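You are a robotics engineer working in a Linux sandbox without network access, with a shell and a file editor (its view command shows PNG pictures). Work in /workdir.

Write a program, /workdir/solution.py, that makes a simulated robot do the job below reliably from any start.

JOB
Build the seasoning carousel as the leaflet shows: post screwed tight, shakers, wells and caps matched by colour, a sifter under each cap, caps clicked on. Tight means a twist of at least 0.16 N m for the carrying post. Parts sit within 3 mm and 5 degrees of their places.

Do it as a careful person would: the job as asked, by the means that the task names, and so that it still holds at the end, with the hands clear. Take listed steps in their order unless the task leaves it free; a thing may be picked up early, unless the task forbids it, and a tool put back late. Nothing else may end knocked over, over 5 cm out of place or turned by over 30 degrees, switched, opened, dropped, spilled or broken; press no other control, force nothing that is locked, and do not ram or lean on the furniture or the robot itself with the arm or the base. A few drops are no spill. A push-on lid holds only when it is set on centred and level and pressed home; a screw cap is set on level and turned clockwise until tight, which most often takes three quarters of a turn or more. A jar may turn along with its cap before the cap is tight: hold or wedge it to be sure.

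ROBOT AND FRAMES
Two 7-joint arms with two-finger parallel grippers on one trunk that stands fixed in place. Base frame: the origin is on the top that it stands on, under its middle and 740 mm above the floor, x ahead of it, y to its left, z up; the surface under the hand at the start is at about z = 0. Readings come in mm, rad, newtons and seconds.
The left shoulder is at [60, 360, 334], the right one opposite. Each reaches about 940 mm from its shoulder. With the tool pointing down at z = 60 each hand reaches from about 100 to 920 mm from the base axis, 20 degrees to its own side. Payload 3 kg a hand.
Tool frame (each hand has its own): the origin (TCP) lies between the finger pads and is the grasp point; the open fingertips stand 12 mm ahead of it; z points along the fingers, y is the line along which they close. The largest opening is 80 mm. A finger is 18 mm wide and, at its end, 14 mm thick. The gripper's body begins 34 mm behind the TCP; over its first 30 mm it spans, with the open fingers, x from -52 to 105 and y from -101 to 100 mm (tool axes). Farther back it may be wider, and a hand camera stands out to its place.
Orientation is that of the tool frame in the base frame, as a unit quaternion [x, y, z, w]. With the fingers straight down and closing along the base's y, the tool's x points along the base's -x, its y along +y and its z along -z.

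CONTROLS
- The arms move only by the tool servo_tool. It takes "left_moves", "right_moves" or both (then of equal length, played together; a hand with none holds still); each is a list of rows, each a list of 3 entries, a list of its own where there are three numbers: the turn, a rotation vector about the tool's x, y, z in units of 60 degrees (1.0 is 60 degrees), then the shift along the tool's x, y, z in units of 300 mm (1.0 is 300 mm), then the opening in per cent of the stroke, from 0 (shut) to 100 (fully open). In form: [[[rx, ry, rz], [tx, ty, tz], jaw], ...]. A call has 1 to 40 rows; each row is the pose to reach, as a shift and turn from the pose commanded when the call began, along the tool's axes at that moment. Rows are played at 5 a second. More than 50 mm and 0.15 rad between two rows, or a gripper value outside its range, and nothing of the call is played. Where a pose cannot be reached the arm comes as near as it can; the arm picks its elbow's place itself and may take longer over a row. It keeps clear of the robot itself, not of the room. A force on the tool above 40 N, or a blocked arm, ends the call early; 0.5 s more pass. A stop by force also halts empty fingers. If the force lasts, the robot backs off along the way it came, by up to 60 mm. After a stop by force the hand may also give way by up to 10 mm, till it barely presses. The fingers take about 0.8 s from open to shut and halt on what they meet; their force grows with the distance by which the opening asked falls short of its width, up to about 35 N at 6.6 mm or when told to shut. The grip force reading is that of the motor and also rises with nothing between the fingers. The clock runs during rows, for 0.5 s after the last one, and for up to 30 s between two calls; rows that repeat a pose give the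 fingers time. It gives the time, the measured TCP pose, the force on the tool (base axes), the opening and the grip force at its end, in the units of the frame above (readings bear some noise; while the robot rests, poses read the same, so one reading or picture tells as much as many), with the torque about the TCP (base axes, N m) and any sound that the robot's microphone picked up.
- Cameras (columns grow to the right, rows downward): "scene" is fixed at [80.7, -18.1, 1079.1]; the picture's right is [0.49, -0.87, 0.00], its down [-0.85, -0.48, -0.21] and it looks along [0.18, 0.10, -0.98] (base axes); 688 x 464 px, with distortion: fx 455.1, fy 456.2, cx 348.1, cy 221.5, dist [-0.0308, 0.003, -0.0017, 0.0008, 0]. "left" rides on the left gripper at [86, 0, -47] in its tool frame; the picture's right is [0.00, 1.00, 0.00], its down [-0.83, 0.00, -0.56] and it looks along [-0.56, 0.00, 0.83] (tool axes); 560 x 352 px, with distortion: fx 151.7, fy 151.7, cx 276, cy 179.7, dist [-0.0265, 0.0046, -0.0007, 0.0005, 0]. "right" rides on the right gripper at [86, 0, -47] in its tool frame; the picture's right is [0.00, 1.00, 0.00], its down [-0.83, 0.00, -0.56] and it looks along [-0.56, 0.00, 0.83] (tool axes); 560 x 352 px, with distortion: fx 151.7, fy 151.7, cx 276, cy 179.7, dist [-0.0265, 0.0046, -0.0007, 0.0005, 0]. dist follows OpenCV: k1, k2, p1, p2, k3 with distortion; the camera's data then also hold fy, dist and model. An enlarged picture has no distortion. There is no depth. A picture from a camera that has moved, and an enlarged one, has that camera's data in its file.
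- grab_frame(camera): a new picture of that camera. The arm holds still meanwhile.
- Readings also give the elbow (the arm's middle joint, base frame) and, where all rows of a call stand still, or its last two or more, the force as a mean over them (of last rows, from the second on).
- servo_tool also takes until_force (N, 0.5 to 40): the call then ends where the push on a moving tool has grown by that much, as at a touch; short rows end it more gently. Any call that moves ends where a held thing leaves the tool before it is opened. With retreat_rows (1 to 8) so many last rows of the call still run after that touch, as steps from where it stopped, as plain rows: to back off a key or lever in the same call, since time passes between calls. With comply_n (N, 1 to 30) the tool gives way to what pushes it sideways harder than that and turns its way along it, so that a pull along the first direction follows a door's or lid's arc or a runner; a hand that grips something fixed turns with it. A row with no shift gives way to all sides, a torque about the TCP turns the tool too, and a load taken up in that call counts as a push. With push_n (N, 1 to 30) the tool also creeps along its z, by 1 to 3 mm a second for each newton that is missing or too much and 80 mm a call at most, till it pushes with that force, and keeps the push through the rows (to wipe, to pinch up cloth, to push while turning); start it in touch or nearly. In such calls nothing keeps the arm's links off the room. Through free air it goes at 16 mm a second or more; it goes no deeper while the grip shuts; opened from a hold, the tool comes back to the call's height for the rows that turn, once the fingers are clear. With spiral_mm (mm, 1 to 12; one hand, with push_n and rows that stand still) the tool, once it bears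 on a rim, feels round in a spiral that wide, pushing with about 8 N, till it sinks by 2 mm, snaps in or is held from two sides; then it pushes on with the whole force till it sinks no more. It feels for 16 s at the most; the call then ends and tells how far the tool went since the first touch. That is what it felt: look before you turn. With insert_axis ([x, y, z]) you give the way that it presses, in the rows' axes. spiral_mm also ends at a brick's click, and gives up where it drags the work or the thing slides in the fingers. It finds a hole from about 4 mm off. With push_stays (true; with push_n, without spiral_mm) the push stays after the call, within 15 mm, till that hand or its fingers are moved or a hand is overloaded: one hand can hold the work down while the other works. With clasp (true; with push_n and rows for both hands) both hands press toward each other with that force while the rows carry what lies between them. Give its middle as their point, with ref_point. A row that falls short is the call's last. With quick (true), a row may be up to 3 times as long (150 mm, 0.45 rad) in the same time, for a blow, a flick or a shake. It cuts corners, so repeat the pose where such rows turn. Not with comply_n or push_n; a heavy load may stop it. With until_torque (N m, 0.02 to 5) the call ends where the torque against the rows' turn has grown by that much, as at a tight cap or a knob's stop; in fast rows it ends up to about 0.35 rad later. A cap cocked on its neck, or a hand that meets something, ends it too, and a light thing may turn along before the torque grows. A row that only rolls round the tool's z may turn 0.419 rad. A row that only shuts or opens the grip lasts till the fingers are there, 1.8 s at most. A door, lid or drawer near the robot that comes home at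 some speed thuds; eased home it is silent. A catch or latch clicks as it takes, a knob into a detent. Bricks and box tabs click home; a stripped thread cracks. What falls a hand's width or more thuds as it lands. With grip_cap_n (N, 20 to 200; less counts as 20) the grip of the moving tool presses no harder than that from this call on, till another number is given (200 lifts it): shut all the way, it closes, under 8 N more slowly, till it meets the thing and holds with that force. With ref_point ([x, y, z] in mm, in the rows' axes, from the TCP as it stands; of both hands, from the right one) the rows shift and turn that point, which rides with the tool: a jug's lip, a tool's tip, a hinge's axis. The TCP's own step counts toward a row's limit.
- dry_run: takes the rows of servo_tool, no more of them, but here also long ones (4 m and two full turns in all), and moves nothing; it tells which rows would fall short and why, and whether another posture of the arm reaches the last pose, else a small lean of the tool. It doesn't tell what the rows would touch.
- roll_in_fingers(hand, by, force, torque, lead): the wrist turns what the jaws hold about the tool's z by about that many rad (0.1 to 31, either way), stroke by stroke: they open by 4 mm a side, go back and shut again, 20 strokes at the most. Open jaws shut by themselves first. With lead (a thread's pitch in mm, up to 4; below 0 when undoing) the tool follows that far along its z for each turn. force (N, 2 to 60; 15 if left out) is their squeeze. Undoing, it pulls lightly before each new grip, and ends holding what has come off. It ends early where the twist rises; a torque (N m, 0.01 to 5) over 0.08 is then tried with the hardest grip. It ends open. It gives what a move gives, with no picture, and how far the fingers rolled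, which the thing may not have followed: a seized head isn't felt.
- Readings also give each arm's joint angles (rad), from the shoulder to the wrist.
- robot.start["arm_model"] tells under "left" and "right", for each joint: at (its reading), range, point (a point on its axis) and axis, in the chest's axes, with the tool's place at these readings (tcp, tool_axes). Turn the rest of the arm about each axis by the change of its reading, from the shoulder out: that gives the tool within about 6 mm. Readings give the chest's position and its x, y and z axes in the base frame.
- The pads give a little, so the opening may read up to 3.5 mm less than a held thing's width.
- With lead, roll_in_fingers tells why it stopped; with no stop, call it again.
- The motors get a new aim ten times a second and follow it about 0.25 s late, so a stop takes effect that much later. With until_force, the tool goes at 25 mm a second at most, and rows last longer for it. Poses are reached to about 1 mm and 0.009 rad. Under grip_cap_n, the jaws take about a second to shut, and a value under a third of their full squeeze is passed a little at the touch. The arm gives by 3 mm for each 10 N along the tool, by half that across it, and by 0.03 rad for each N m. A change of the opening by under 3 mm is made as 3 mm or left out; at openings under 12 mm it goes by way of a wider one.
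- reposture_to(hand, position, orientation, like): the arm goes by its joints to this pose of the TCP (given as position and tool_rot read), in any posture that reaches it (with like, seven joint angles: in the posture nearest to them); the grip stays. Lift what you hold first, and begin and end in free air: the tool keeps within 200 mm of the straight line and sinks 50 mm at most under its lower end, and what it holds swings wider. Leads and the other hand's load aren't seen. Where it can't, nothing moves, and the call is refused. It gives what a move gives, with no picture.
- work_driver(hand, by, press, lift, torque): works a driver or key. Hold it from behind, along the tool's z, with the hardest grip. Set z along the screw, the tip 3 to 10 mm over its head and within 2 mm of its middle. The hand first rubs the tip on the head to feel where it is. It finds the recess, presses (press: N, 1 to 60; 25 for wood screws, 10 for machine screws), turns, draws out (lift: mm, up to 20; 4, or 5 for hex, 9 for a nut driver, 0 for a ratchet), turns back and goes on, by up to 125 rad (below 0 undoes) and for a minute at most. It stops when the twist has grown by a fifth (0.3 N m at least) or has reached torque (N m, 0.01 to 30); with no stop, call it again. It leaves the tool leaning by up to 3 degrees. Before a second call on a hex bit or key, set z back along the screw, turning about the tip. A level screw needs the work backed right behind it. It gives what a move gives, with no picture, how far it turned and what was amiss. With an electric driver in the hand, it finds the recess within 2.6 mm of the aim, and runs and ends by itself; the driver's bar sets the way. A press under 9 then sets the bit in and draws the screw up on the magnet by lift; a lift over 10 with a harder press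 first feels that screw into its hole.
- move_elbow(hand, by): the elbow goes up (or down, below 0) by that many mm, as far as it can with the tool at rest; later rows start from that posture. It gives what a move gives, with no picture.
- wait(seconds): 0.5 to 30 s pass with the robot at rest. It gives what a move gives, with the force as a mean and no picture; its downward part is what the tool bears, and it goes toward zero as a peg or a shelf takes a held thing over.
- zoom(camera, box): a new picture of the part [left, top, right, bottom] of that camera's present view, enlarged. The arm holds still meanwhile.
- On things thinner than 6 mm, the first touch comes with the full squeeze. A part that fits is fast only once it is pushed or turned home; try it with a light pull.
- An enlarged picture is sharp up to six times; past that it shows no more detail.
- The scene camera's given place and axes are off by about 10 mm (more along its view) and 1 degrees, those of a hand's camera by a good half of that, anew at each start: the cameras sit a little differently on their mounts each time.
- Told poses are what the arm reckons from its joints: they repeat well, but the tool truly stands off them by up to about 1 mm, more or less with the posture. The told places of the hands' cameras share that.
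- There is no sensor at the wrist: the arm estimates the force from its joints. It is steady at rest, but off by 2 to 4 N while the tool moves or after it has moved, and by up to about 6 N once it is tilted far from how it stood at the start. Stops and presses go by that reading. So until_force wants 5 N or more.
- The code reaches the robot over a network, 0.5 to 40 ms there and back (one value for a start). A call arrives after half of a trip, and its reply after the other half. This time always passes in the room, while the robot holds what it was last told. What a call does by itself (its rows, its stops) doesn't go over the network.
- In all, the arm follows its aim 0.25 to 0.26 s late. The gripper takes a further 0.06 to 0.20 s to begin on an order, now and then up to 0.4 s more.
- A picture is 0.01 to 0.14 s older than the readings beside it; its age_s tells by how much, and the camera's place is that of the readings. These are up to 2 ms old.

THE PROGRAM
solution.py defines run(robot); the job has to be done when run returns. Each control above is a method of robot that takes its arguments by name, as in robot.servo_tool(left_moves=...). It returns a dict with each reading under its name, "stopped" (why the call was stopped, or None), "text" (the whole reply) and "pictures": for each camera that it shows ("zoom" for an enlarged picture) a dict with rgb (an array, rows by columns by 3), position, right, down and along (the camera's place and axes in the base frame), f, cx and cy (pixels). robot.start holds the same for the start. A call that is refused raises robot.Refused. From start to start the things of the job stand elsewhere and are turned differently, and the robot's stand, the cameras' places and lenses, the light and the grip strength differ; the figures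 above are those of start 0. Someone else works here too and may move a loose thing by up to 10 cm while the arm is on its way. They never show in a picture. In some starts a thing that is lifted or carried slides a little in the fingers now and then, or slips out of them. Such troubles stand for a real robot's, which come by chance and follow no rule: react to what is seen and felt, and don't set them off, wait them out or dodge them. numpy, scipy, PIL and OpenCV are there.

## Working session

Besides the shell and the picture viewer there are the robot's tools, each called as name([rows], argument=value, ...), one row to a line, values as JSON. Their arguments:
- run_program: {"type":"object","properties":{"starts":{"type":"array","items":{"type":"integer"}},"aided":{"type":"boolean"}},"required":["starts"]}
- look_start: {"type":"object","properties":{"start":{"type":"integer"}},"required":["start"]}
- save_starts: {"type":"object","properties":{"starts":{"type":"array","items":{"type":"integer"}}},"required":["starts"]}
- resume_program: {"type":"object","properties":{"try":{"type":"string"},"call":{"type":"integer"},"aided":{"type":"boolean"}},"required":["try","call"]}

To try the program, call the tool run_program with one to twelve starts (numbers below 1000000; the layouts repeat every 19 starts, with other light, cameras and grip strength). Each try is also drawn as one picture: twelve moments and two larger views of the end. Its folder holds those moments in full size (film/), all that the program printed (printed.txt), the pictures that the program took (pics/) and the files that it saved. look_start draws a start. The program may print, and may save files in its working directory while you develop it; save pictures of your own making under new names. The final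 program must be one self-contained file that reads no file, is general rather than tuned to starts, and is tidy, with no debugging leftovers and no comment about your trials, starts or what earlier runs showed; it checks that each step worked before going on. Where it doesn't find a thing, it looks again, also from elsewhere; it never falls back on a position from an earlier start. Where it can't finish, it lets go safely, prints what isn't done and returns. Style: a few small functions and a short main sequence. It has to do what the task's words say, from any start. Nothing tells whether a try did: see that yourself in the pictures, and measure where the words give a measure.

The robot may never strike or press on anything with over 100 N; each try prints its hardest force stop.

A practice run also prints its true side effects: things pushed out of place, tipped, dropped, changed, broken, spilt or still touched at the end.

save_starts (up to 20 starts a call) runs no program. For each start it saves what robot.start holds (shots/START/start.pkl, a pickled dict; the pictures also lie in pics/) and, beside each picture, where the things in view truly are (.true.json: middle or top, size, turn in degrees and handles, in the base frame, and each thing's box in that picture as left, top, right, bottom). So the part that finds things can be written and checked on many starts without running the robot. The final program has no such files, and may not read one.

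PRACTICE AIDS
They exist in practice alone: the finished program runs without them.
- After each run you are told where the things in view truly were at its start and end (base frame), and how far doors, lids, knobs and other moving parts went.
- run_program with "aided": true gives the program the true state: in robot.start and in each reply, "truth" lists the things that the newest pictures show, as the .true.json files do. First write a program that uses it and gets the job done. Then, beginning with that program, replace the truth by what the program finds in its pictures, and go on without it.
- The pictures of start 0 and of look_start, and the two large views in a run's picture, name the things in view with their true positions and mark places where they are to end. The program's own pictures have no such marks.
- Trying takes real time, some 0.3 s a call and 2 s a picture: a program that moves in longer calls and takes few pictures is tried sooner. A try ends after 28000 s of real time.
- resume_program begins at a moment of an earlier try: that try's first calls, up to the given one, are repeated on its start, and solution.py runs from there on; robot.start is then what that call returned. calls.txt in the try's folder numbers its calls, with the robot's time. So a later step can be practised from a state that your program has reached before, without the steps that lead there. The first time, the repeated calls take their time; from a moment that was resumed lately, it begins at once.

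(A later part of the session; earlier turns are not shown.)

```bash
cd /workdir && ls && wc -l src/*.py && cat src/a_kin.py src/b_room.py src/c_rig.py
```

```text
__pycache__
build.sh
dev.py
devlib.py
edit.py
exp.py
exp_drop.py
exp_drop_body.py
exp_full.py
exp_slip.py
exp_slip_body.py
exphead.py
explay.py
kin0.py
lg.sh
mkdrop.sh
mont.py
ovm.sh
pics
runs
shots
sim.py
simall.sh
solution.py
src
start0
tmp
  163 src/a_kin.py
  128 src/b_room.py
  205 src/c_rig.py
  183 src/d_sight.py
  118 src/e_parts.py
  196 src/f_survey.py
  111 src/g_close.py
  174 src/h_plan.py
  276 src/i_hands.py
  213 src/j_strays.py
   43 src/k_steps.py
   14 src/z_main.py
 1824 total
import itertools
from collections import namedtuple
from contextlib import contextmanager, suppress
from dataclasses import dataclass, field, replace

import cv2
import numpy as np
from scipy import ndimage
from scipy.optimize import least_squares, linear_sum_assignment
from scipy.spatial.transform import Rotation

# Lengths are in mm; angles are in rad unless they are called degrees.

UP = np.array([0.0, 0.0, 1.0])
HANDS = ("left", "right")
OTHER = {"left": "right", "right": "left"}


class Trouble(Exception):
    """A step that did not work."""


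class Lost(Trouble):
    """A part is not where it was thought to be."""


def turn(axis, angle):
    """Rotation matrices about the x, y or z axis (0, 1, 2)."""
    angle = np.asarray(angle, float)
    i, j = (axis + 1) % 3, (axis + 2) % 3
    m = np.zeros(angle.shape + (3, 3))
    m[..., axis, axis] = 1
    m[..., i, i] = m[..., j, j] = np.cos(angle)
    m[..., j, i] = np.sin(angle)
    m[..., i, j] = -np.sin(angle)
    return m


def tool_axes(yaw, lean):
    """Fingers down, camera toward yaw; a positive lean raises the camera (degrees)."""
    down = np.diag([1.0, -1.0, -1.0])
    return turn(2, np.radians(yaw)) @ turn(1, -np.radians(lean)) @ down


def wrap(angle):
    return (angle + np.pi) % (2 * np.pi) - np.pi


def norm(v):
    return np.linalg.norm(v, axis=-1)


def heading(angle):
    """Level unit vectors at angles from the base's x."""
    return np.stack([np.cos(angle), np.sin(angle), np.zeros_like(angle)], -1)


def grid(*ranges):
    """All combinations of the values, one to a row."""
    return np.stack(np.meshgrid(*ranges, indexing="ij"), -1).reshape(-1, len(ranges)).astype(float)


def around(point, reach, step):
    """A level grid of points round a point."""
    offsets = np.arange(-reach, reach + step / 2, step)
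    return point + grid(offsets, offsets, [0])


def in_chunks(function, rows, size):
    """Applies a function to a few rows at a time; its results are joined along their last axis."""
    return np.concatenate([function(rows[k:k + size]) for k in range(0, len(rows), size)], -1)


# ---------------------------------------------------------------- kinematics

QUARTER = np.pi / 2
LINKS = [(0, 334, 0), (0, 0, -QUARTER), (0, 316, QUARTER), (82.5, 0, QUARTER),
         (-82.5, 384, -QUARTER), (0, 0, QUARTER), (88, 0, QUARTER)]
TOOL_LENGTH, TOOL_TWIST = 207.0, 0.75 * np.pi
JOINT_SIGN = np.array([1, 1, 1, -1, 1, -1, 1])
JOINT_ZERO = np.array([0, 0, 0, 0, 0, np.pi, np.pi / 4])
JOINT_LOW = np.array([-2.862, -1.727, -2.862, 0.105, -2.862, -0.575, -3.647])
JOINT_HIGH = np.array([2.862, 1.727, 2.862, 3.036, 2.862, 3.124, 2.076])
ARM_FOOT = np.array([60.0, -360.0, 0.0])
MIRROR = {"right": np.array([1.0, 1.0, 1.0]), "left": np.array([1.0, -1.0, 1.0])}


def link_frames(hand, q):
    """Origins and axes of the foot, the seven links and the tool, for postures q (n by 7)."""
    angles = q * JOINT_SIGN + JOINT_ZERO
    p = np.tile(ARM_FOOT, (len(q), 1))
    r = np.tile(np.eye(3), (len(q), 1, 1))
    origins, axes = [p], [r]
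    for k, (across, along, twist) in enumerate(LINKS):
        r = r @ turn(0, twist)
        p = p + r @ np.array([across, 0, along])
        r = r @ turn(2, angles[:, k])
        origins.append(p)
        axes.append(r)
    origins.append(p + TOOL_LENGTH * r[:, :, 2])
    axes.append(r @ turn(2, TOOL_TWIST) * MIRROR[hand])
    return np.stack(origins, 1) * MIRROR[hand], np.stack(axes, 1) * MIRROR[hand][:, None]


def tool_pose(hand, q):
    origins, axes = link_frames(hand, np.atleast_2d(q))
    shape = np.shape(q)[:-1]
    return origins[:, -1].reshape(shape + (3,)), axes[:, -1].reshape(shape + (3, 3))


def joint_room(q):
    return np.minimum(q - JOINT_LOW, JOINT_HIGH - q).min(-1)


def postures(hand, points, axes, samples=48):
    """Postures that reach the tool poses, and for each the index of its pose."""
    m = MIRROR[hand]
    index = np.repeat(np.arange(len(points)), samples)
    last = np.tile(np.linspace(JOINT_LOW[6], JOINT_HIGH[6], samples + 2)[1:-1], len(points))
    r7 = (m[:, None] * axes * m)[index] @ turn(2, -TOOL_TWIST)
    r6 = r7 @ turn(2, -last - JOINT_ZERO[6]) @ turn(0, -QUARTER)
    wrist = (points * m)[index] - TOOL_LENGTH * r7[:, :, 2] - LINKS[6][0] * r6[:, :, 0]
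    back = ARM_FOOT + LINKS[0][1] * UP - wrist
    upper, fore = complex(-LINKS[3][0], -LINKS[2][1]), complex(*LINKS[4][:2])
    back6 = np.einsum("nij,ni->nj", r6, back)
    found = []
    with np.errstate(invalid="ignore"):
        span = (abs(upper) ** 2 + abs(fore) ** 2 - norm(back) ** 2) / (2 * abs(upper * fore))
        a4 = np.arccos(span) + np.angle(upper) - np.angle(fore)
        back4 = upper * np.exp(-1j * a4) - fore
        rise = np.arcsin(back4.imag / norm(back6[:, :2]))
        for a6 in np.array([rise, np.pi - rise]) - np.arctan2(back6[:, 1], back6[:, 0]):
            r5 = r6 @ turn(2, -a6) @ turn(0, -QUARTER)
            back5 = np.einsum("nij,ni->nj", r5, back) / back4.real[:, None]
            a5 = np.arctan2(-back5[:, 1], back5[:, 0])
            r3 = r5 @ turn(2, -a5) @ turn(0, QUARTER) @ turn(2, -a4) @ turn(0, -QUARTER)
            for s in (1, -1):
                found.append(np.stack([
                    np.arctan2(s * r3[:, 1, 2], s * r3[:, 0, 2]), s * np.arccos(r3[:, 2, 2]),
                    np.arctan2(s * r3[:, 2, 1], -s * r3[:, 2, 0]), -wrap(a4), a5,
                    wrap(np.pi - a6 - 1) + 1, last], 1))
        q = np.concatenate(found)
        valid = joint_room(q) > 0
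    return q[valid], np.tile(index, 4)[valid]


def follow(hand, q, points, axes, steps=4):
    """Postures passed when the tool goes straight to a pose with the least joint motion."""
    p0, r0 = tool_pose(hand, q)
    swing = Rotation.from_matrix(axes @ r0.swapaxes(-1, -2)).as_rotvec()
    passed = []
    for share in np.arange(1, steps + 1) / steps:
        p, r = p0 + share * (points - p0), Rotation.from_rotvec(share * swing).as_matrix() @ r0
        for _ in range(2):
            origins, frames = link_frames(hand, q)
            spin = frames[:, 1:8, :, 2] * JOINT_SIGN[:, None] * MIRROR[hand][1]
            jacobian = np.concatenate([np.cross(spin, origins[:, 8:] - origins[:, 1:8]) / 300, spin], 2)
            twist = Rotation.from_matrix(r @ frames[:, 8].swapaxes(1, 2)).as_rotvec()
            error = np.concatenate([(p - origins[:, 8]) / 300, twist], 1)
            gram = jacobian.swapaxes(1, 2) @ jacobian + 1e-3 * np.eye(6)
            q = q + (jacobian @ np.linalg.solve(gram, error[..., None]))[..., 0]
        passed.append(q)
    return np.stack(passed, 1)


# ---------------------------------------------------------------- clearance

def row_of(a, b, count, radius):
    return [(*p, radius) for p in np.linspace(a, b, count)]


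def both_sides(balls):
    return balls + [(x, -y, z, r) for x, y, z, r in balls]


# The robot as balls (x, y, z, radius) in the frames of its links; 8 is the tool.
ARM_BALLS = {
    0: row_of((0, 0, 10), (0, 0, 120), 4, 66) + both_sides([(-45, 30, 15, 60), (-100, 30, 25, 60)]) + [(-60, 0, 75, 62)],
    1: row_of((0, 0, -170), (0, 0, -120), 2, 57) + [(0, -35, -60, 57)] + row_of((0, -25, 0), (0, -75, 0), 2, 58),
    2: row_of((0, 0, 25), (0, 0, 75), 2, 58) + [(0, -60, 35, 57)] + row_of((0, -120, 0), (0, -170, 0), 2, 57),
    3: [(0, 0, -95, 57), (35, 25, -50, 55)] + row_of((82, 25, 0), (82, 62, 0), 2, 55),
    4: row_of((0, 0, 25), (0, 0, 62), 2, 55) + [(-45, 50, 25, 55), (-82, 95, 0, 57)],
    5: [(0, 0, -225, 56), (0, 35, -180, 48)] + row_of((0, 70, -135), (0, 88, -50), 3, 36) + [(0, 35, 0, 50), (0, 82, 0, 50)],
    6: [(0, 0, 5, 50), (45, 5, 0, 46)] + row_of((88, -15, 0), (88, 38, 0), 2, 47),
    8: [(0, 0, -135, 47)] + both_sides([(0, 62, -130, 28)] + row_of((0, 12, -88), (0, 78, -88), 4, 27)
                                      + row_of((0, 11, -60), (0, 80, -60), 4, 24)
                                      + row_of((11, 7, -44), (11, 92, -44), 6, 9)
                                      + row_of((-11, 7, -44), (-11, 92, -44), 6, 9) + [(-46, 10, -51.5, 8)])
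    + [(-40, 0, -70, 20), (90, 0, -69, 23), (55, 0, -86, 14)],
}
BALL_LINK = np.array([k for k, balls in ARM_BALLS.items() for _ in balls])
BALLS = np.array([b for balls in ARM_BALLS.values() for b in balls], float)
MAST = np.array([(-5, 0, 25, -50, 1200), (0, 0, 72, -50, 140)], float)
ROBOT_FEET = [(np.zeros(3), 60)] + [(ARM_FOOT * MIRROR[hand], 66) for hand in HANDS]
LEAFLET_SLOPE, LEAFLET_HEIGHT, LEAFLET_WIDTH = np.radians(62), 285.0, 430.0


def finger_balls(gap):
    half = gap / 2
    return np.array(both_sides([(3, half + 7, 5, 7), (-3, half + 7, 5, 7), (0, half + 8, -6, 9), (0, half + 17, -26, 12)]))


def place_balls(hand, q, extra):
    """Centres, radii and link numbers of the arm's balls and of extra ones that ride with the tool."""
    balls = np.concatenate([BALLS, extra])
    link = np.concatenate([BALL_LINK, np.full(len(extra), 9)])
    origins, axes = link_frames(hand, q)
    centres = np.concatenate([origins[:, min(k, 8), None] + balls[link == k, :3] @ axes[:, min(k, 8)].swapaxes(1, 2)
                              for k in np.unique(link)], 1)
    return centres.astype(np.float32), balls[:, 3].astype(np.float32), link


def ball_gap(a, radii_a, b, radii_b):
    square = (a * a).sum(-1)[..., :, None] + (b * b).sum(-1)[..., None, :] - 2 * a @ b.swapaxes(-1, -2)
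    return (np.sqrt(np.maximum(square, 0)) - radii_a[:, None] - radii_b).min((-1, -2))


def cylinder_gap(centres, radii, cylinders):
    """Least gap to upright cylinders (x, y, radius, bottom, top)."""
    x, y, radius, bottom, top = np.array(cylinders, np.float32).reshape(-1, 5).T[..., None, None]
    side = np.sqrt((centres[..., 0] - x) ** 2 + (centres[..., 1] - y) ** 2) - radius
    end = np.maximum(bottom - centres[..., 2], centres[..., 2] - top)
    return (np.sqrt(np.maximum(side, 0) ** 2 + np.maximum(end, 0) ** 2) - radii).min((0, 2), initial=1000)


def self_gap(centres, radii, link):
    def between(a, b):
        return ball_gap(centres[:, a], radii[a], centres[:, b], radii[b])
    return np.minimum.reduce([
        between(link <= 2, (link == 5) | (link == 6)) - 2, between((link >= 1) & (link <= 4), link >= 8) - 11,
        between(link == 0, link >= 8) + 8, between(link == 5, (link >= 8) & (radii < 40)) + 25])


def column_gap(points, axes):
    """The controller keeps a rough hull of the gripper well away from the feet of the arms."""
    hull = np.array(both_sides([(0, 47, 0, 20), (0, 86, -53, 25)]) + [(89, 0, -64, 23), (-5, 0, -47, 52)])
    columns = [(ARM_FOOT[0], side * ARM_FOOT[1], 87, 0, 200) for side in (1, -1)]
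    return cylinder_gap(points[:, None] + hull[:, :3] @ axes.swapaxes(1, 2), hull[:, 3], columns)


@dataclass
class Room:
    """What stands round the robot. What is not seen yet is taken to be near and high."""
    right: float = -430.0
    left: float = 430.0
    front: float = 760.0
    leaflet: tuple = (420.0, 0.0, 0.0, 1400.0)  # x, y and yaw of its lower edge, and its width
    clutter: float = 110.0
    parts: list = field(default_factory=list)
    surveyed: bool = False
    shaken: bool = False  # a part has fallen, so not all need stand upright

    def fixed_gap(self, centres, radii):
        """Gap to the walls, the curtain, the cabinet beside the table, the camera mast and the leaflet."""
        x, y, z = np.moveaxis(centres, -1, 0)
        wall = y - (self.right - 85)
        curtain = np.hypot(np.maximum(y - (self.right - 40), 0), np.maximum(230 - x, 0))
        cabinet = np.hypot(np.maximum(self.left - y, 0), np.maximum(z - 60, 0))
        *middle, yaw, width = self.leaflet
        behind, beside, _ = np.moveaxis((centres - [*middle, 0]) @ turn(2, yaw), -1, 0)
        face = np.maximum(z * np.cos(LEAFLET_SLOPE) - behind * np.sin(LEAFLET_SLOPE), z - LEAFLET_HEIGHT)
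        leaflet = np.hypot(np.maximum(face, 0), np.maximum(np.abs(beside) - width / 2, 0))
        gap = np.minimum.reduce([wall - 20, curtain - 20, cabinet, self.front - x, leaflet - 10, 1000 - z])
        return np.minimum((gap - radii).min(1), cylinder_gap(centres, radii, MAST) - 10)

    def part_gap(self, centres, radii, skip=()):
        solids = [solid for part in self.parts if part not in skip for solid in part.solids()]
        return cylinder_gap(centres, radii, solids)

    def missing(self, kind):
        return kind.count - sum(part.kind is kind for part in self.parts)

    def mounted(self):
        return [part for part in self.parts if part.mounted]

    def loose(self):
        return [part for part in self.parts if not part.mounted]

    @contextmanager
    def supposing(self, parts):
        """For planning: the room as it would be with these parts."""
        real, self.parts = self.parts, parts
        try:
            yield
        finally:
            self.parts = real

    def find(self, kind, colour="", mounted=False):
        """The parts of a kind, and of a colour if they have one."""
        return [part for part in self.parts
                if part.kind is kind and part.mounted == mounted and part.colour in ("", colour or part.colour)]


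# ---------------------------------------------------------------- the robot

FULL_GAP = 80.0
PARKED = np.array([0.1, -1.0, 0.0, 2.2, 0.0, 1.9, 0.0])
NO_LOAD = np.zeros((0, 4))
Lens = namedtuple("Lens", "at axes focal centre size")


class Rig:
    """The robot with its last readings, its loads and its picture of the room."""

    def __init__(self, robot):
        self.robot, self.read, self.room = robot, dict(robot.start), Room()
        self.jaw = {hand: FULL_GAP for hand in HANDS}
        self.hold = {hand: None for hand in HANDS}
        self.mount = {hand: np.zeros(6) for hand in HANDS}
        self.lens = {hand: self.lens_of(hand, robot.start["pictures"][hand]) for hand in HANDS}
        self.snaps = 0
        self.shunned = {hand: [] for hand in HANDS}
        self.random = np.random.default_rng(0)

    def call(self, control, **arguments):
        try:
            reply = getattr(self.robot, control)(**arguments)
        except self.robot.Refused as refusal:
            raise Trouble(f"{control} was refused: {refusal}") from None
        self.read.update(reply)
        self.snaps += any(line.startswith("heard") and "snap" in line for line in reply["text"].splitlines())
        return reply

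    def lens_of(self, hand, picture):
        axes = np.array([picture[name] for name in ("right", "down", "along")]) @ self.axes(hand)
        return Lens((picture["position"] - self.point(hand)) @ self.axes(hand), axes, picture["f"],
                    np.array([picture["cx"], picture["cy"]]), picture["rgb"].shape[1::-1])

    def joints(self, hand):
        return np.array(self.read[hand + "_joint angles"])

    def width(self, hand):
        return self.read[hand + "_width"]

    def point(self, hand):
        return np.array(self.read[hand + "_position"])

    def axes(self, hand):
        return Rotation.from_quat(self.read[hand + "_tool_rot"]).as_matrix()

    def yaw(self, hand):
        across = self.axes(hand)[:, 1]
        return np.degrees(np.arctan2(across[0], -across[1]))

    def load(self, hand):
        return self.hold[hand].balls() if self.hold[hand] else NO_LOAD

    def rows(self, hand, point, axes=None, step=25.0, rest=0):
        """Rows for a straight move of the tool."""
        now = self.axes(hand)
        shift = now.T @ (point - self.point(hand))
        swing = np.zeros(3) if axes is None else Rotation.from_matrix(now.T @ axes).as_rotvec()
        count = int(np.clip(np.ceil(max(norm(shift) / step, norm(swing) / 0.1)), 1, 40 - rest))
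        shares = [*np.arange(1, count + 1) / count, *[1.0] * rest]
        opening = 100 * self.jaw[hand] / FULL_GAP
        return [[(s * swing * 3 / np.pi).tolist(), (s * shift / 300).tolist(), opening] for s in shares]

    def glide(self, hand, point, axes=None, step=25.0, rest=0, **options):
        return self.call("servo_tool", **{hand + "_moves": self.rows(hand, point, axes, step, rest)}, **options)

    def set_jaw(self, hand, gap, **options):
        self.jaw[hand] = gap
        return self.glide(hand, self.point(hand), rest=2, **options)

    def gaps(self, hand, q, gap=None, load=None, skip=(), keep=22.0, other=None):
        """For postures q: the room left round the arm, and the gap to the parts and the table.

        keep is how far the arm is to stay from itself; other is the other arm's posture.
        """
        def measure(some):
            centres, radii, link = place_balls(hand, some, extra)
            moving, body = link >= 3, np.arange(len(link)) < len(BALLS)
            arm = np.minimum.reduce([
                np.minimum(self_gap(centres, radii, link), column_gap(*tool_pose(hand, some))) - keep,
                400 * (joint_room(some) - 0.03),
                ball_gap(centres[:, moving], radii[moving], others[0], other_radii) - 20,
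                self.room.fixed_gap(centres[:, moving], radii[moving])])
            table = (centres[:, moving & body, 2] - radii[moving & body]).min(1) - self.room.clutter
            return arm, np.minimum(table, self.room.part_gap(centres[:, link >= 5], radii[link >= 5], skip))

        gap = self.width(hand) if gap is None else gap
        extra = np.concatenate([finger_balls(gap), self.load(hand) if load is None else load])
        other = self.joints(OTHER[hand]) if other is None else other
        others, other_radii, _ = place_balls(OTHER[hand], other[None], finger_balls(FULL_GAP))
        return in_chunks(measure, q, 100)


# ---------------------------------------------------------------- travel

MOST_TILT = 20.0


def joint_distance(a, b):
    return norm((a - b) * [1, 1, 0.8, 0.8, 0.5, 0.5, 0.3])


def joint_line(a, b, step):
    return np.linspace(a, b, int(np.abs(b - a).max() / step) + 2)


def way_test(rig, hand, ends, tilt, load, other):
    """A test of postures on the way; it asks no more room than the two ends have."""
    def lowest(q):
        centres, radii, link = place_balls(hand, q, np.concatenate([finger_balls(FULL_GAP), load]))
        return (centres[:, link == 9, 2] - radii[link == 9]).min(1)

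    arm, parts = rig.gaps(hand, ends, load=load, other=other)
    need = min(arm.min() - 3, 2), min(parts.min() - 3, 18), min(lowest(ends).min() - 3, max(80, 30 + rig.room.clutter))
    upright, last = tool_pose(hand, ends)[1][:, 2]
    tilt = min(tilt + np.degrees(np.arccos(min(upright @ last, 1))), 180)

    def passes(q):
        arm, parts = rig.gaps(hand, q, load=load, other=other)
        level = tool_pose(hand, q)[1][:, 2] @ upright >= np.cos(np.radians(tilt))
        return (arm > need[0]) & (parts > need[1]) & (lowest(q) > need[2]) & level
    return passes


def via_postures(rig, hand, ends, count=160):
    """Postures above and between the two ends, with the tool leaning as at either."""
    points, axes = tool_pose(hand, ends)
    share = rig.random.uniform(-0.2, 1.2, (count, 1)).clip(0, 1)
    points = points[0] + share * (points[1] - points[0]) + rig.random.normal([40, 0, 90], [70, 70, 70], (count, 3))
    axes = turn(2, rig.random.normal(0, 1.2, count)) @ axes[(share[:, 0] > 0.5).astype(int)]
    q = postures(hand, points, axes, 24)[0]
    mixed = ends[0] + rig.random.uniform(0, 1, (count, 7)) * (ends[1] - ends[0]) + rig.random.normal(0, 0.25, (count, 7))
    return np.concatenate([q, mixed])


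def plan_way(rig, hand, start, goal, load, other=None):
    """Corner postures of a clear way by the joints, or None. A load is kept upright."""
    ends = np.array([start, goal])
    passes = way_test(rig, hand, ends, MOST_TILT if len(load) else 180.0, load, other)

    def clear(a, b):
        line = joint_line(a, b, 0.04)
        return passes(line[3::6]).all() and passes(line).all() if len(line) > 4 else passes(line).all()

    if clear(start, goal):
        return [start, goal]
    vias = via_postures(rig, hand, ends)
    vias = vias[np.argsort(joint_distance(start, vias) + joint_distance(vias, goal))]
    vias = np.concatenate([vias[:300], rig.random.permutation(vias[300:])[:300]])
    trees = [[start]], [[goal]]
    for via in vias[passes(vias)][:120]:
        joined = []
        for tree in trees:
            nearest = sorted(tree, key=lambda way: joint_distance(way[-1], via) + 0.5 * len(way))
            way = next((way for way in nearest[:2] if clear(way[-1], via)), None)
            if way:
                tree.append(way + [via])
                joined.append(way)
        if len(joined) == 2:
            return joined[0] + [via] + joined[1][::-1]
    return None


def drive(rig, hand, way):
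    """Plays a planned way in short joint moves; tells whether the robot took them all."""
    for a, b in zip(way, way[1:]):
        for q in joint_line(a, b, 0.9)[1:]:
            point, axes = tool_pose(hand, q)
            try:
                reply = rig.call("reposture_to", hand=hand, position=point.tolist(), like=q.tolist(),
                                 orientation=Rotation.from_matrix(axes).as_quat().tolist())
            except Trouble:
                return False
            if reply["stopped"]:
                raise Trouble(f"the {hand} arm stopped on its way: {reply['stopped']}")
    return True


def travel(rig, hand, goals):
    """Goes to the first of the postures that a clear way leads to."""
    for goal in goals:
        way = plan_way(rig, hand, rig.joints(hand), goal, rig.load(hand))
        if way and drive(rig, hand, way):
            return goal
    raise Trouble(f"no clear way for the {hand} arm")


def park(rig, hand):
    if np.abs(rig.joints(hand) - PARKED).max() > 0.25:
        travel(rig, hand, [PARKED] * 4)


def go_to_any(rig, hand, points, axes, spare=2.0):
    """Takes the empty hand to whichever of the poses is roomy and near."""
    park(rig, OTHER[hand])
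    q = postures(hand, points, axes)[0]
    q = q[np.argsort(joint_distance(rig.joints(hand), q))[:1500]]
    if len(q):
        arm, parts = rig.gaps(hand, q)
        cost = joint_distance(rig.joints(hand), q) - 0.04 * np.minimum(arm, 30) + 3 * (arm < spare)
        q = q[[k for k in np.argsort(cost) if arm[k] > 2 and parts[k] > 20]]
    travel(rig, hand, q[:40:8])
```

```bash
cd /workdir && cat src/d_sight.py src/e_parts.py
```

```text
# ---------------------------------------------------------------- pictures

# Round things are told by their outlines. A rim is (radius, height, first, last): it shows where
# the line of sight rises between these angles (degrees) from its outward direction.
# A wall is (radius, bottom, top): its two flanks show.
Outline = namedtuple("Outline", "rims walls")
NEAR, FAR, ROUND = (0, 88), (92, 180), (0, 180)


class View:
    """A picture with the place of its camera, put right by the error of the camera's mount."""

    def __init__(self, picture, mount):
        self.picture = picture
        self.tones = np.log(picture["rgb"].astype(np.float32) + 12)
        self.cover([])
        self.place(mount)

    def place(self, mount):
        told = np.array([self.picture[name] for name in ("right", "down", "along")])
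        self.eye = np.array(self.picture["position"]) + mount[:3] @ told
        self.axes = Rotation.from_rotvec(mount[3:]).as_matrix() @ told

    def cover(self, things):
        """From now on no edges are seen where these things (clouds of points) are."""
        self.slopes, self.bare = {}, np.ones(self.tones.shape[:2] + (1,), np.uint8)
        for points in things:
            if ((points - self.eye) @ self.axes[2]).min() > 30:
                cv2.fillConvexPoly(self.bare, cv2.convexHull(self.pixels(points).round().astype(np.int32)), 0)

    def pixels(self, points):
        local = (points - self.eye) @ self.axes.T
        depth = np.maximum(local[..., 2:], 1.0)
        return local[..., :2] / depth * self.picture["f"] + [self.picture["cx"], self.picture["cy"]]

    def scale(self, point):
        """Pixels to the mm at a point."""
        return self.picture["f"] / ((point - self.eye) @ self.axes[2])

    def blur(self, points, slack):
        """The blur that lets edges lie off by a slack (mm) at the points."""
        return np.clip(round(2 * slack * self.scale(points.reshape(-1, 3).mean(0))) / 2, 1, 12)

    def shows(self, points, margin=0.0):
        """Which points lie in the picture by a margin (mm), and above the fingers."""
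        local = (points - self.eye) @ self.axes.T
        pixels, edge = self.pixels(points), margin * self.scale(points)[..., None]
        inside = (pixels > edge) & (pixels < self.tones.shape[1::-1] - edge)
        return inside.all(-1) & (local[..., 1] + margin < 0.42 * local[..., 2])

    def sample(self, image, pixels):
        """Values of an image at pixels; not a number outside it."""
        rows = pixels.reshape(-1, pixels.shape[-2], 2).astype(np.float32)
        values = cv2.remap(image, rows, None, cv2.INTER_LINEAR, borderValue=[np.nan] * 4)
        return values.reshape(pixels.shape[:-1] + image.shape[2:])

    def contrast(self, pixels, normals, blur):
        """The size of a step in colour across and along an edge."""
        if blur not in self.slopes:
            smooth = cv2.GaussianBlur(self.tones, (0, 0), blur)
            x, y = (cv2.Sobel(smooth, -1, *d) * (np.hypot(blur, 1) * 2.5 / 8) for d in ((1, 0), (0, 1)))
            x, y = (2.5 * g - 1.9 * g.mean(2, keepdims=True) for g in (x, y))
            self.slopes[blur] = np.dstack([(x * x).sum(2), (x * y).sum(2), (y * y).sum(2)]) * self.bare
        xx, xy, yy = np.moveaxis(self.sample(self.slopes[blur], pixels), -1, 0)
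        across = xx * normals[..., 0] ** 2 + 2 * xy * normals[..., 0] * normals[..., 1] + yy * normals[..., 1] ** 2
        return across, xx + yy - across


def outline_points(outline, base, axis, eye, spacing):
    """Points and directions of an outline for bases (n by 3) and axes, and which of them the eye can see."""
    base, axis = base[:, None], np.broadcast_to(axis, base.shape)[:, None]
    rise = ((eye - base) * axis).sum(-1)
    toward = eye - base - rise[..., None] * axis
    away = np.maximum(norm(toward), 1e-6)
    toward = toward / away[..., None]
    beside = np.cross(axis, toward)
    points, directions, shown = [], [], []
    for radius, height, first, last in outline.rims:
        angle = np.linspace(0, 2 * np.pi, int(np.clip(2 * np.pi * radius / spacing, 16, 120)), endpoint=False)[:, None]
        points.append(base + height * axis + radius * (np.cos(angle) * toward + np.sin(angle) * beside))
        directions.append(np.cos(angle) * beside - np.sin(angle) * toward)
        sight = np.degrees(np.arctan2(rise - height, away * np.cos(angle.T) - radius))
        shown.append((sight >= first) & (sight <= last))
    for radius, bottom, top in outline.walls:
        count = int((top - bottom) / spacing / 1.5) + 1
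        height = np.tile(np.linspace(bottom, top, count + 2)[1:-1], 2)[:, None]
        share = np.minimum(radius / away, 1)[..., None]
        side = np.repeat([-1, 1], count)[:, None] * np.sqrt(1 - share ** 2)
        points.append(base + height * axis + radius * (share * toward + side * beside))
        directions.append(np.broadcast_to(axis, points[-1].shape))
        shown.append(np.broadcast_to(share[:, 0] < 0.7, points[-1].shape[:2]))
    return np.concatenate(points, 1), np.concatenate(directions, 1), np.concatenate(shown, 1)


def edge_lines(view, points, directions):
    """Pixels and normals in the picture of edges through points."""
    pixels = view.pixels(points)
    along = view.pixels(points + 0.1 * directions) - pixels
    return pixels, along[..., ::-1] * [1, -1] / (norm(along)[..., None] + 1e-9)


def edge_match(view, points, directions, blur):
    """From -1 to 1, how well the picture has such edges."""
    across, along = view.contrast(*edge_lines(view, points, directions), blur)
    return np.nan_to_num((across - 2 * along) / (across + 2 * along + 0.06 ** 2))


def outline_score(view, outline, bases, slack=1.0):
    """For each base, how well the picture has the outline of a thing that stands there."""
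    def score(some):
        points, directions, shown = outline_points(outline, some, UP, view.eye, 3.0 + slack)
        return (edge_match(view, points, directions, blur) * shown).sum(1) / np.maximum(shown.sum(1), 1)

    blur = view.blur(bases, slack)
    return in_chunks(score, bases, 300)


def outline_pixels(view, outline, base, axis=UP):
    points, directions, shown = outline_points(outline, base[None], axis, view.eye, 2.0)
    return *edge_lines(view, points[0], directions[0]), shown[0]


def edge_pixels(view, pixels, normals, reach):
    """For each outline pixel the edge near it, and how much to trust that edge."""
    offsets = np.linspace(-reach, reach, 41)
    across, along = view.contrast(pixels[:, None] + offsets[:, None] * normals[:, None], normals[:, None], 1.2)
    strength = np.sqrt(np.nan_to_num(across - along).clip(0))
    peak = (strength == ndimage.maximum_filter1d(strength, 5, axis=1)) & (np.abs(offsets) < reach)
    merit = peak * strength / (strength + 0.25) * np.exp(-(offsets / reach) ** 2)
    best = merit.argmax(1)
    found = strength[np.arange(len(best)), best] * (merit.max(1) > 0)
    weight = (strength - 0.7 * found[:, None]).clip(0) * (np.abs(offsets - offsets[best, None]) < 2) + 1e-9
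    shift = (weight * offsets).sum(1) / weight.sum(1)
    return pixels + shift[:, None] * normals, found ** 2 / (found ** 2 + 0.08 ** 2)


def fit_outlines(scene, start, spread, reaches=(2.0, 1.0, 0.7)):
    """Moves parameters till the outlines of scene(parameters) lie on edges; spread is how well each is known.

    scene gives a list of (view, outline, base, axis). Returns the parameters and the share that lies on edges.
    """
    def traced(values):
        return [outline_pixels(*thing) for thing in scene(values)]

    def misses(values):
        return np.concatenate([((pixels - edge) * normals).sum(1) / scale
                               for (pixels, _, _), (edge, _, normals, scale) in zip(traced(values), targets)])

    values, spread = np.array(start, float), np.asarray(spread, float)
    for reach in reaches:
        targets = []
        for (view, _, base, _), (pixels, normals, shown) in zip(scene(values), traced(values)):
            edge, trust = edge_pixels(view, pixels, normals, max(reach * view.scale(base), 2.0))
            targets.append((edge, np.where(shown, trust, np.nan), normals, view.scale(base)))
        trust = np.concatenate([target[1] for target in targets])
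        miss = misses(values)
        slope = np.stack([(misses(values + 0.01 * step) - miss) / 0.01 for step in np.diag(spread)], 1)
        change = np.zeros(len(values))
        for _ in range(8):
            weight = np.nan_to_num(trust) / (1 + ((miss + slope @ change) / (0.35 * reach)) ** 2) ** 2
            change = -np.linalg.solve(slope.T * weight @ slope + 0.5 * np.eye(len(values)),
                                      slope.T * weight @ miss + 0.5 * (values - start) / spread)
        values = values + change * spread
    return values, np.nanmean(trust * (np.abs(miss + slope @ change) < 0.5 * reach))


def photograph(rig, hand, points):
    """An enlarged picture that takes in the points, placed in the frame of the tool's readings."""
    lens = rig.lens[hand]
    local = ((points - rig.point(hand)) @ rig.axes(hand) - lens.at) @ lens.axes.T
    pixels = np.clip(local[:, :2] / np.maximum(local[:, 2:], 1) * lens.focal + lens.centre, 0, lens.size)
    box = [*np.floor(pixels.min(0)), *np.ceil(pixels.max(0))]
    rig.call("wait", seconds=0.5)
    picture = rig.call("zoom", camera=hand, box=[int(side) for side in box])["pictures"]["zoom"]
    return View(dict(picture, position=rig.point(hand) + rig.axes(hand) @ lens.at), rig.mount[hand])


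def drum(base, radius, height):
    """Points on the rims of an upright drum."""
    ring = base + radius * heading(np.arange(12) * np.pi / 6)
    return np.concatenate([ring, ring + height * UP])


# ---------------------------------------------------------------- the parts

@dataclass(eq=False)
class Kind:
    name: str
    count: int
    solids: list              # (radius, bottom, top)
    outline: Outline
    least_score: float = 0.5  # of its outline, seen from afar
    paint: tuple = None       # (radius, height) of a ring that has its colour
    width: float = None       # where the fingers take it
    tips: float = None        # the fingertips' height on it
    most_lean: float = 90.0   # of the fingers on it (degrees)
    lift: float = None        # how far it goes straight up and down
    under: "Kind" = None      # what it is mounted on
    rise: float = None        # its base over the base of that
    drop: float = 0.0         # how far over its seat it is let go
    settles: float = 0.0      # the tilt from which it falls back upright (degrees)
    details: tuple = ()       # rims that show only from near

    def __post_init__(self):
        self.radius, _, self.height = np.max(self.solids, 0)
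        self.close_outline = Outline(self.outline.rims + list(self.details), self.outline.walls)


FOOT = Kind("foot", 1, [(70, 0, 16), (8, 0, 68)], Outline(
    [(70, 0, *NEAR), (70, 12, 0, 135), (67, 16, *ROUND), (8, 54.5, 0, 135), (3.6, 67.5, *FAR)], [(8, 18, 54)]))
BEARING = Kind("bearing", 1, [(26, 0, 9)], Outline(
    [(26, 9, *ROUND), (8.7, 8, *ROUND), (26, 3, 0, 70), (26, 6, 0, 70)], []),
    width=52, tips=1.5, lift=62, under=FOOT, rise=16, drop=7, settles=50)
TURNTABLE = Kind("turntable", 1, [(98, 0, 20), (17, 0, 30)], Outline(
    [(98, 8, *FAR), (98, 0, *NEAR), (17, 30, *ROUND), (8.5, 30, *ROUND)], []), 0.35,
    width=34, tips=11, most_lean=15, lift=53, under=FOOT, rise=25, settles=10)
WELL = Kind("well", 5, [(27.5, 0, 20)], Outline(
    [(27.5, 8, *NEAR), (27.5, 19.6, *FAR), (24, 19.3, *NEAR), (24, 8, 100, 180)], []), paint=(26, 20))
POST = Kind("post", 1, [(12, 0, 82), (16, 82, 108)], Outline(
    [(13, 108, *ROUND), (16, 104.8, 0, 130), (15.9, 87.7, *NEAR), (12, 14, 0, 80), (12, 0, 0, 70)],
    [(16, 89, 104), (7, 18, 66), (12, 1, 13)]), 0.28,
    width=32, tips=86, most_lean=0, lift=30, under=TURNTABLE, rise=31)
SHAKER = Kind("shaker", 5, [(23, 0, 56), (20.5, 56, 68)], Outline(
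    [(23.2, 17.7, 0, 82), (23.2, 45.8, 0, 82), (21.5, 51.9, *FAR), (17, 55.9, *ROUND), (23, 55.9, *ROUND)],
    [(23.2, 18, 45)]), 0.36, paint=(23.2, 31),
    width=46, tips=35, lift=41, under=WELL, rise=8, settles=10,
    details=((17, 68, *NEAR), (20.5, 68, *FAR), (20.5, 56, *NEAR), (21.5, 3, 0, 82), (23, 0, 0, 82)))
SIFTER = Kind("sifter", 5, [(20.5, 0, 15)], Outline([(20.5, 14.3, *FAR), (20.5, 8, *NEAR)], []),
              width=41, tips=8, lift=20, under=SHAKER, rise=60, settles=76,
              details=((19.6, 15, *NEAR), (20.5, 14.3, 0, 70), (1.75, 15, *ROUND), (16.5, 0.9, 0, 45)))
CAP = Kind("cap", 5, [(25, 0, 23)], Outline([(24.6, 22.3, *FAR), (24.6, 0, *NEAR)], [(24.7, 1, 22)]), paint=(16, 23),
           width=50, tips=7, lift=31, under=SIFTER, rise=-5, settles=36)
CAROUSEL = Kind("carousel", 1, [(98, 0, 45), (92, 45, 111), (16, 111, 164)], Outline([], []))
LOOSE_KINDS = (BEARING, TURNTABLE, POST, SHAKER, SIFTER, CAP)
WELL_CIRCLE = 67.0

# Colours as (log red/green, log yellow/blue).
COLOURS = {"blue": (-0.2, -0.5), "yellow": (0.15, 0.95), "red": (0.8, 0.45), "black": (0.02, 0.05), "green": (-0.33, 0.22)}


@dataclass(eq=False)
class Part:
    """base is the middle of its underside; what is mounted over a well has that well's colour."""
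    kind: Kind
    base: np.ndarray
    colour: str = ""
    mounted: bool = False

    def __str__(self):
        return f"{self.colour} {self.kind.name}".strip()

    def middle(self):
        return self.base + self.kind.height / 2 * UP

    def solids(self):
        x, y, z = self.base
        return [(x, y, radius, z + bottom, z + top) for radius, bottom, top in self.kind.solids]


@dataclass
class Hold:
    """A part in the fingers: its base in the tool's frame, the tool's lean, and the part's tilt at that lean."""
    part: Part
    base: np.ndarray
    lean: float
    tilt: float = 0.0
    marks: tuple = None  # points and directions of the part's edges, from its base

    def axis(self):
        return tool_axes(0, self.lean + self.tilt)[2]

    def balls(self):
        rings = []
        for radius, bottom, top in self.part.kind.solids:
            ring = (radius - 9) * heading(np.linspace(0, 2 * np.pi, int(radius / 2.5) + 1)[1:])
            heights = np.linspace(bottom + 4, top - 4, int((top - bottom) / 24) + 1) if top > 24 else [top / 2]
            rings += [ring + height * UP for height in heights]
        centres = np.concatenate(rings) @ tool_axes(0, self.lean + self.tilt) + self.base
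        return np.c_[centres, np.full(len(centres), 10.0)]


def paint_of(views, kind, base):
    """The colour of a part's paint ring, as far as the views show it."""
    radius, height = kind.paint
    outward = heading(np.arange(24) * np.pi / 12)
    points, tones = base + radius * outward + height * UP, []
    for view in views:
        facing = ((view.eye - points) * outward).sum(1) > 0.15 * norm(view.eye - points)
        shown = view.shows(points) & (facing | (kind is not SHAKER))
        tones.append(view.sample(view.tones, view.pixels(points)[None])[0, shown])
    tones = np.concatenate(tones)
    red, green, blue = np.median(tones[np.isfinite(tones[:, 0])], 0) if np.isfinite(tones).any() else np.zeros(3)
    return np.array([red - green, (red + green) / 2 - blue])


def deal_colours(paints, names=tuple(COLOURS)):
    """Gives each paint another of the colours, so that they fit best."""
    misfit = norm(np.reshape(paints, (-1, 1, 2)) - np.reshape([COLOURS[name] for name in names], (-1, 2))) ** 2
    return [names[k] for k in linear_sum_assignment(misfit)[1]]
```

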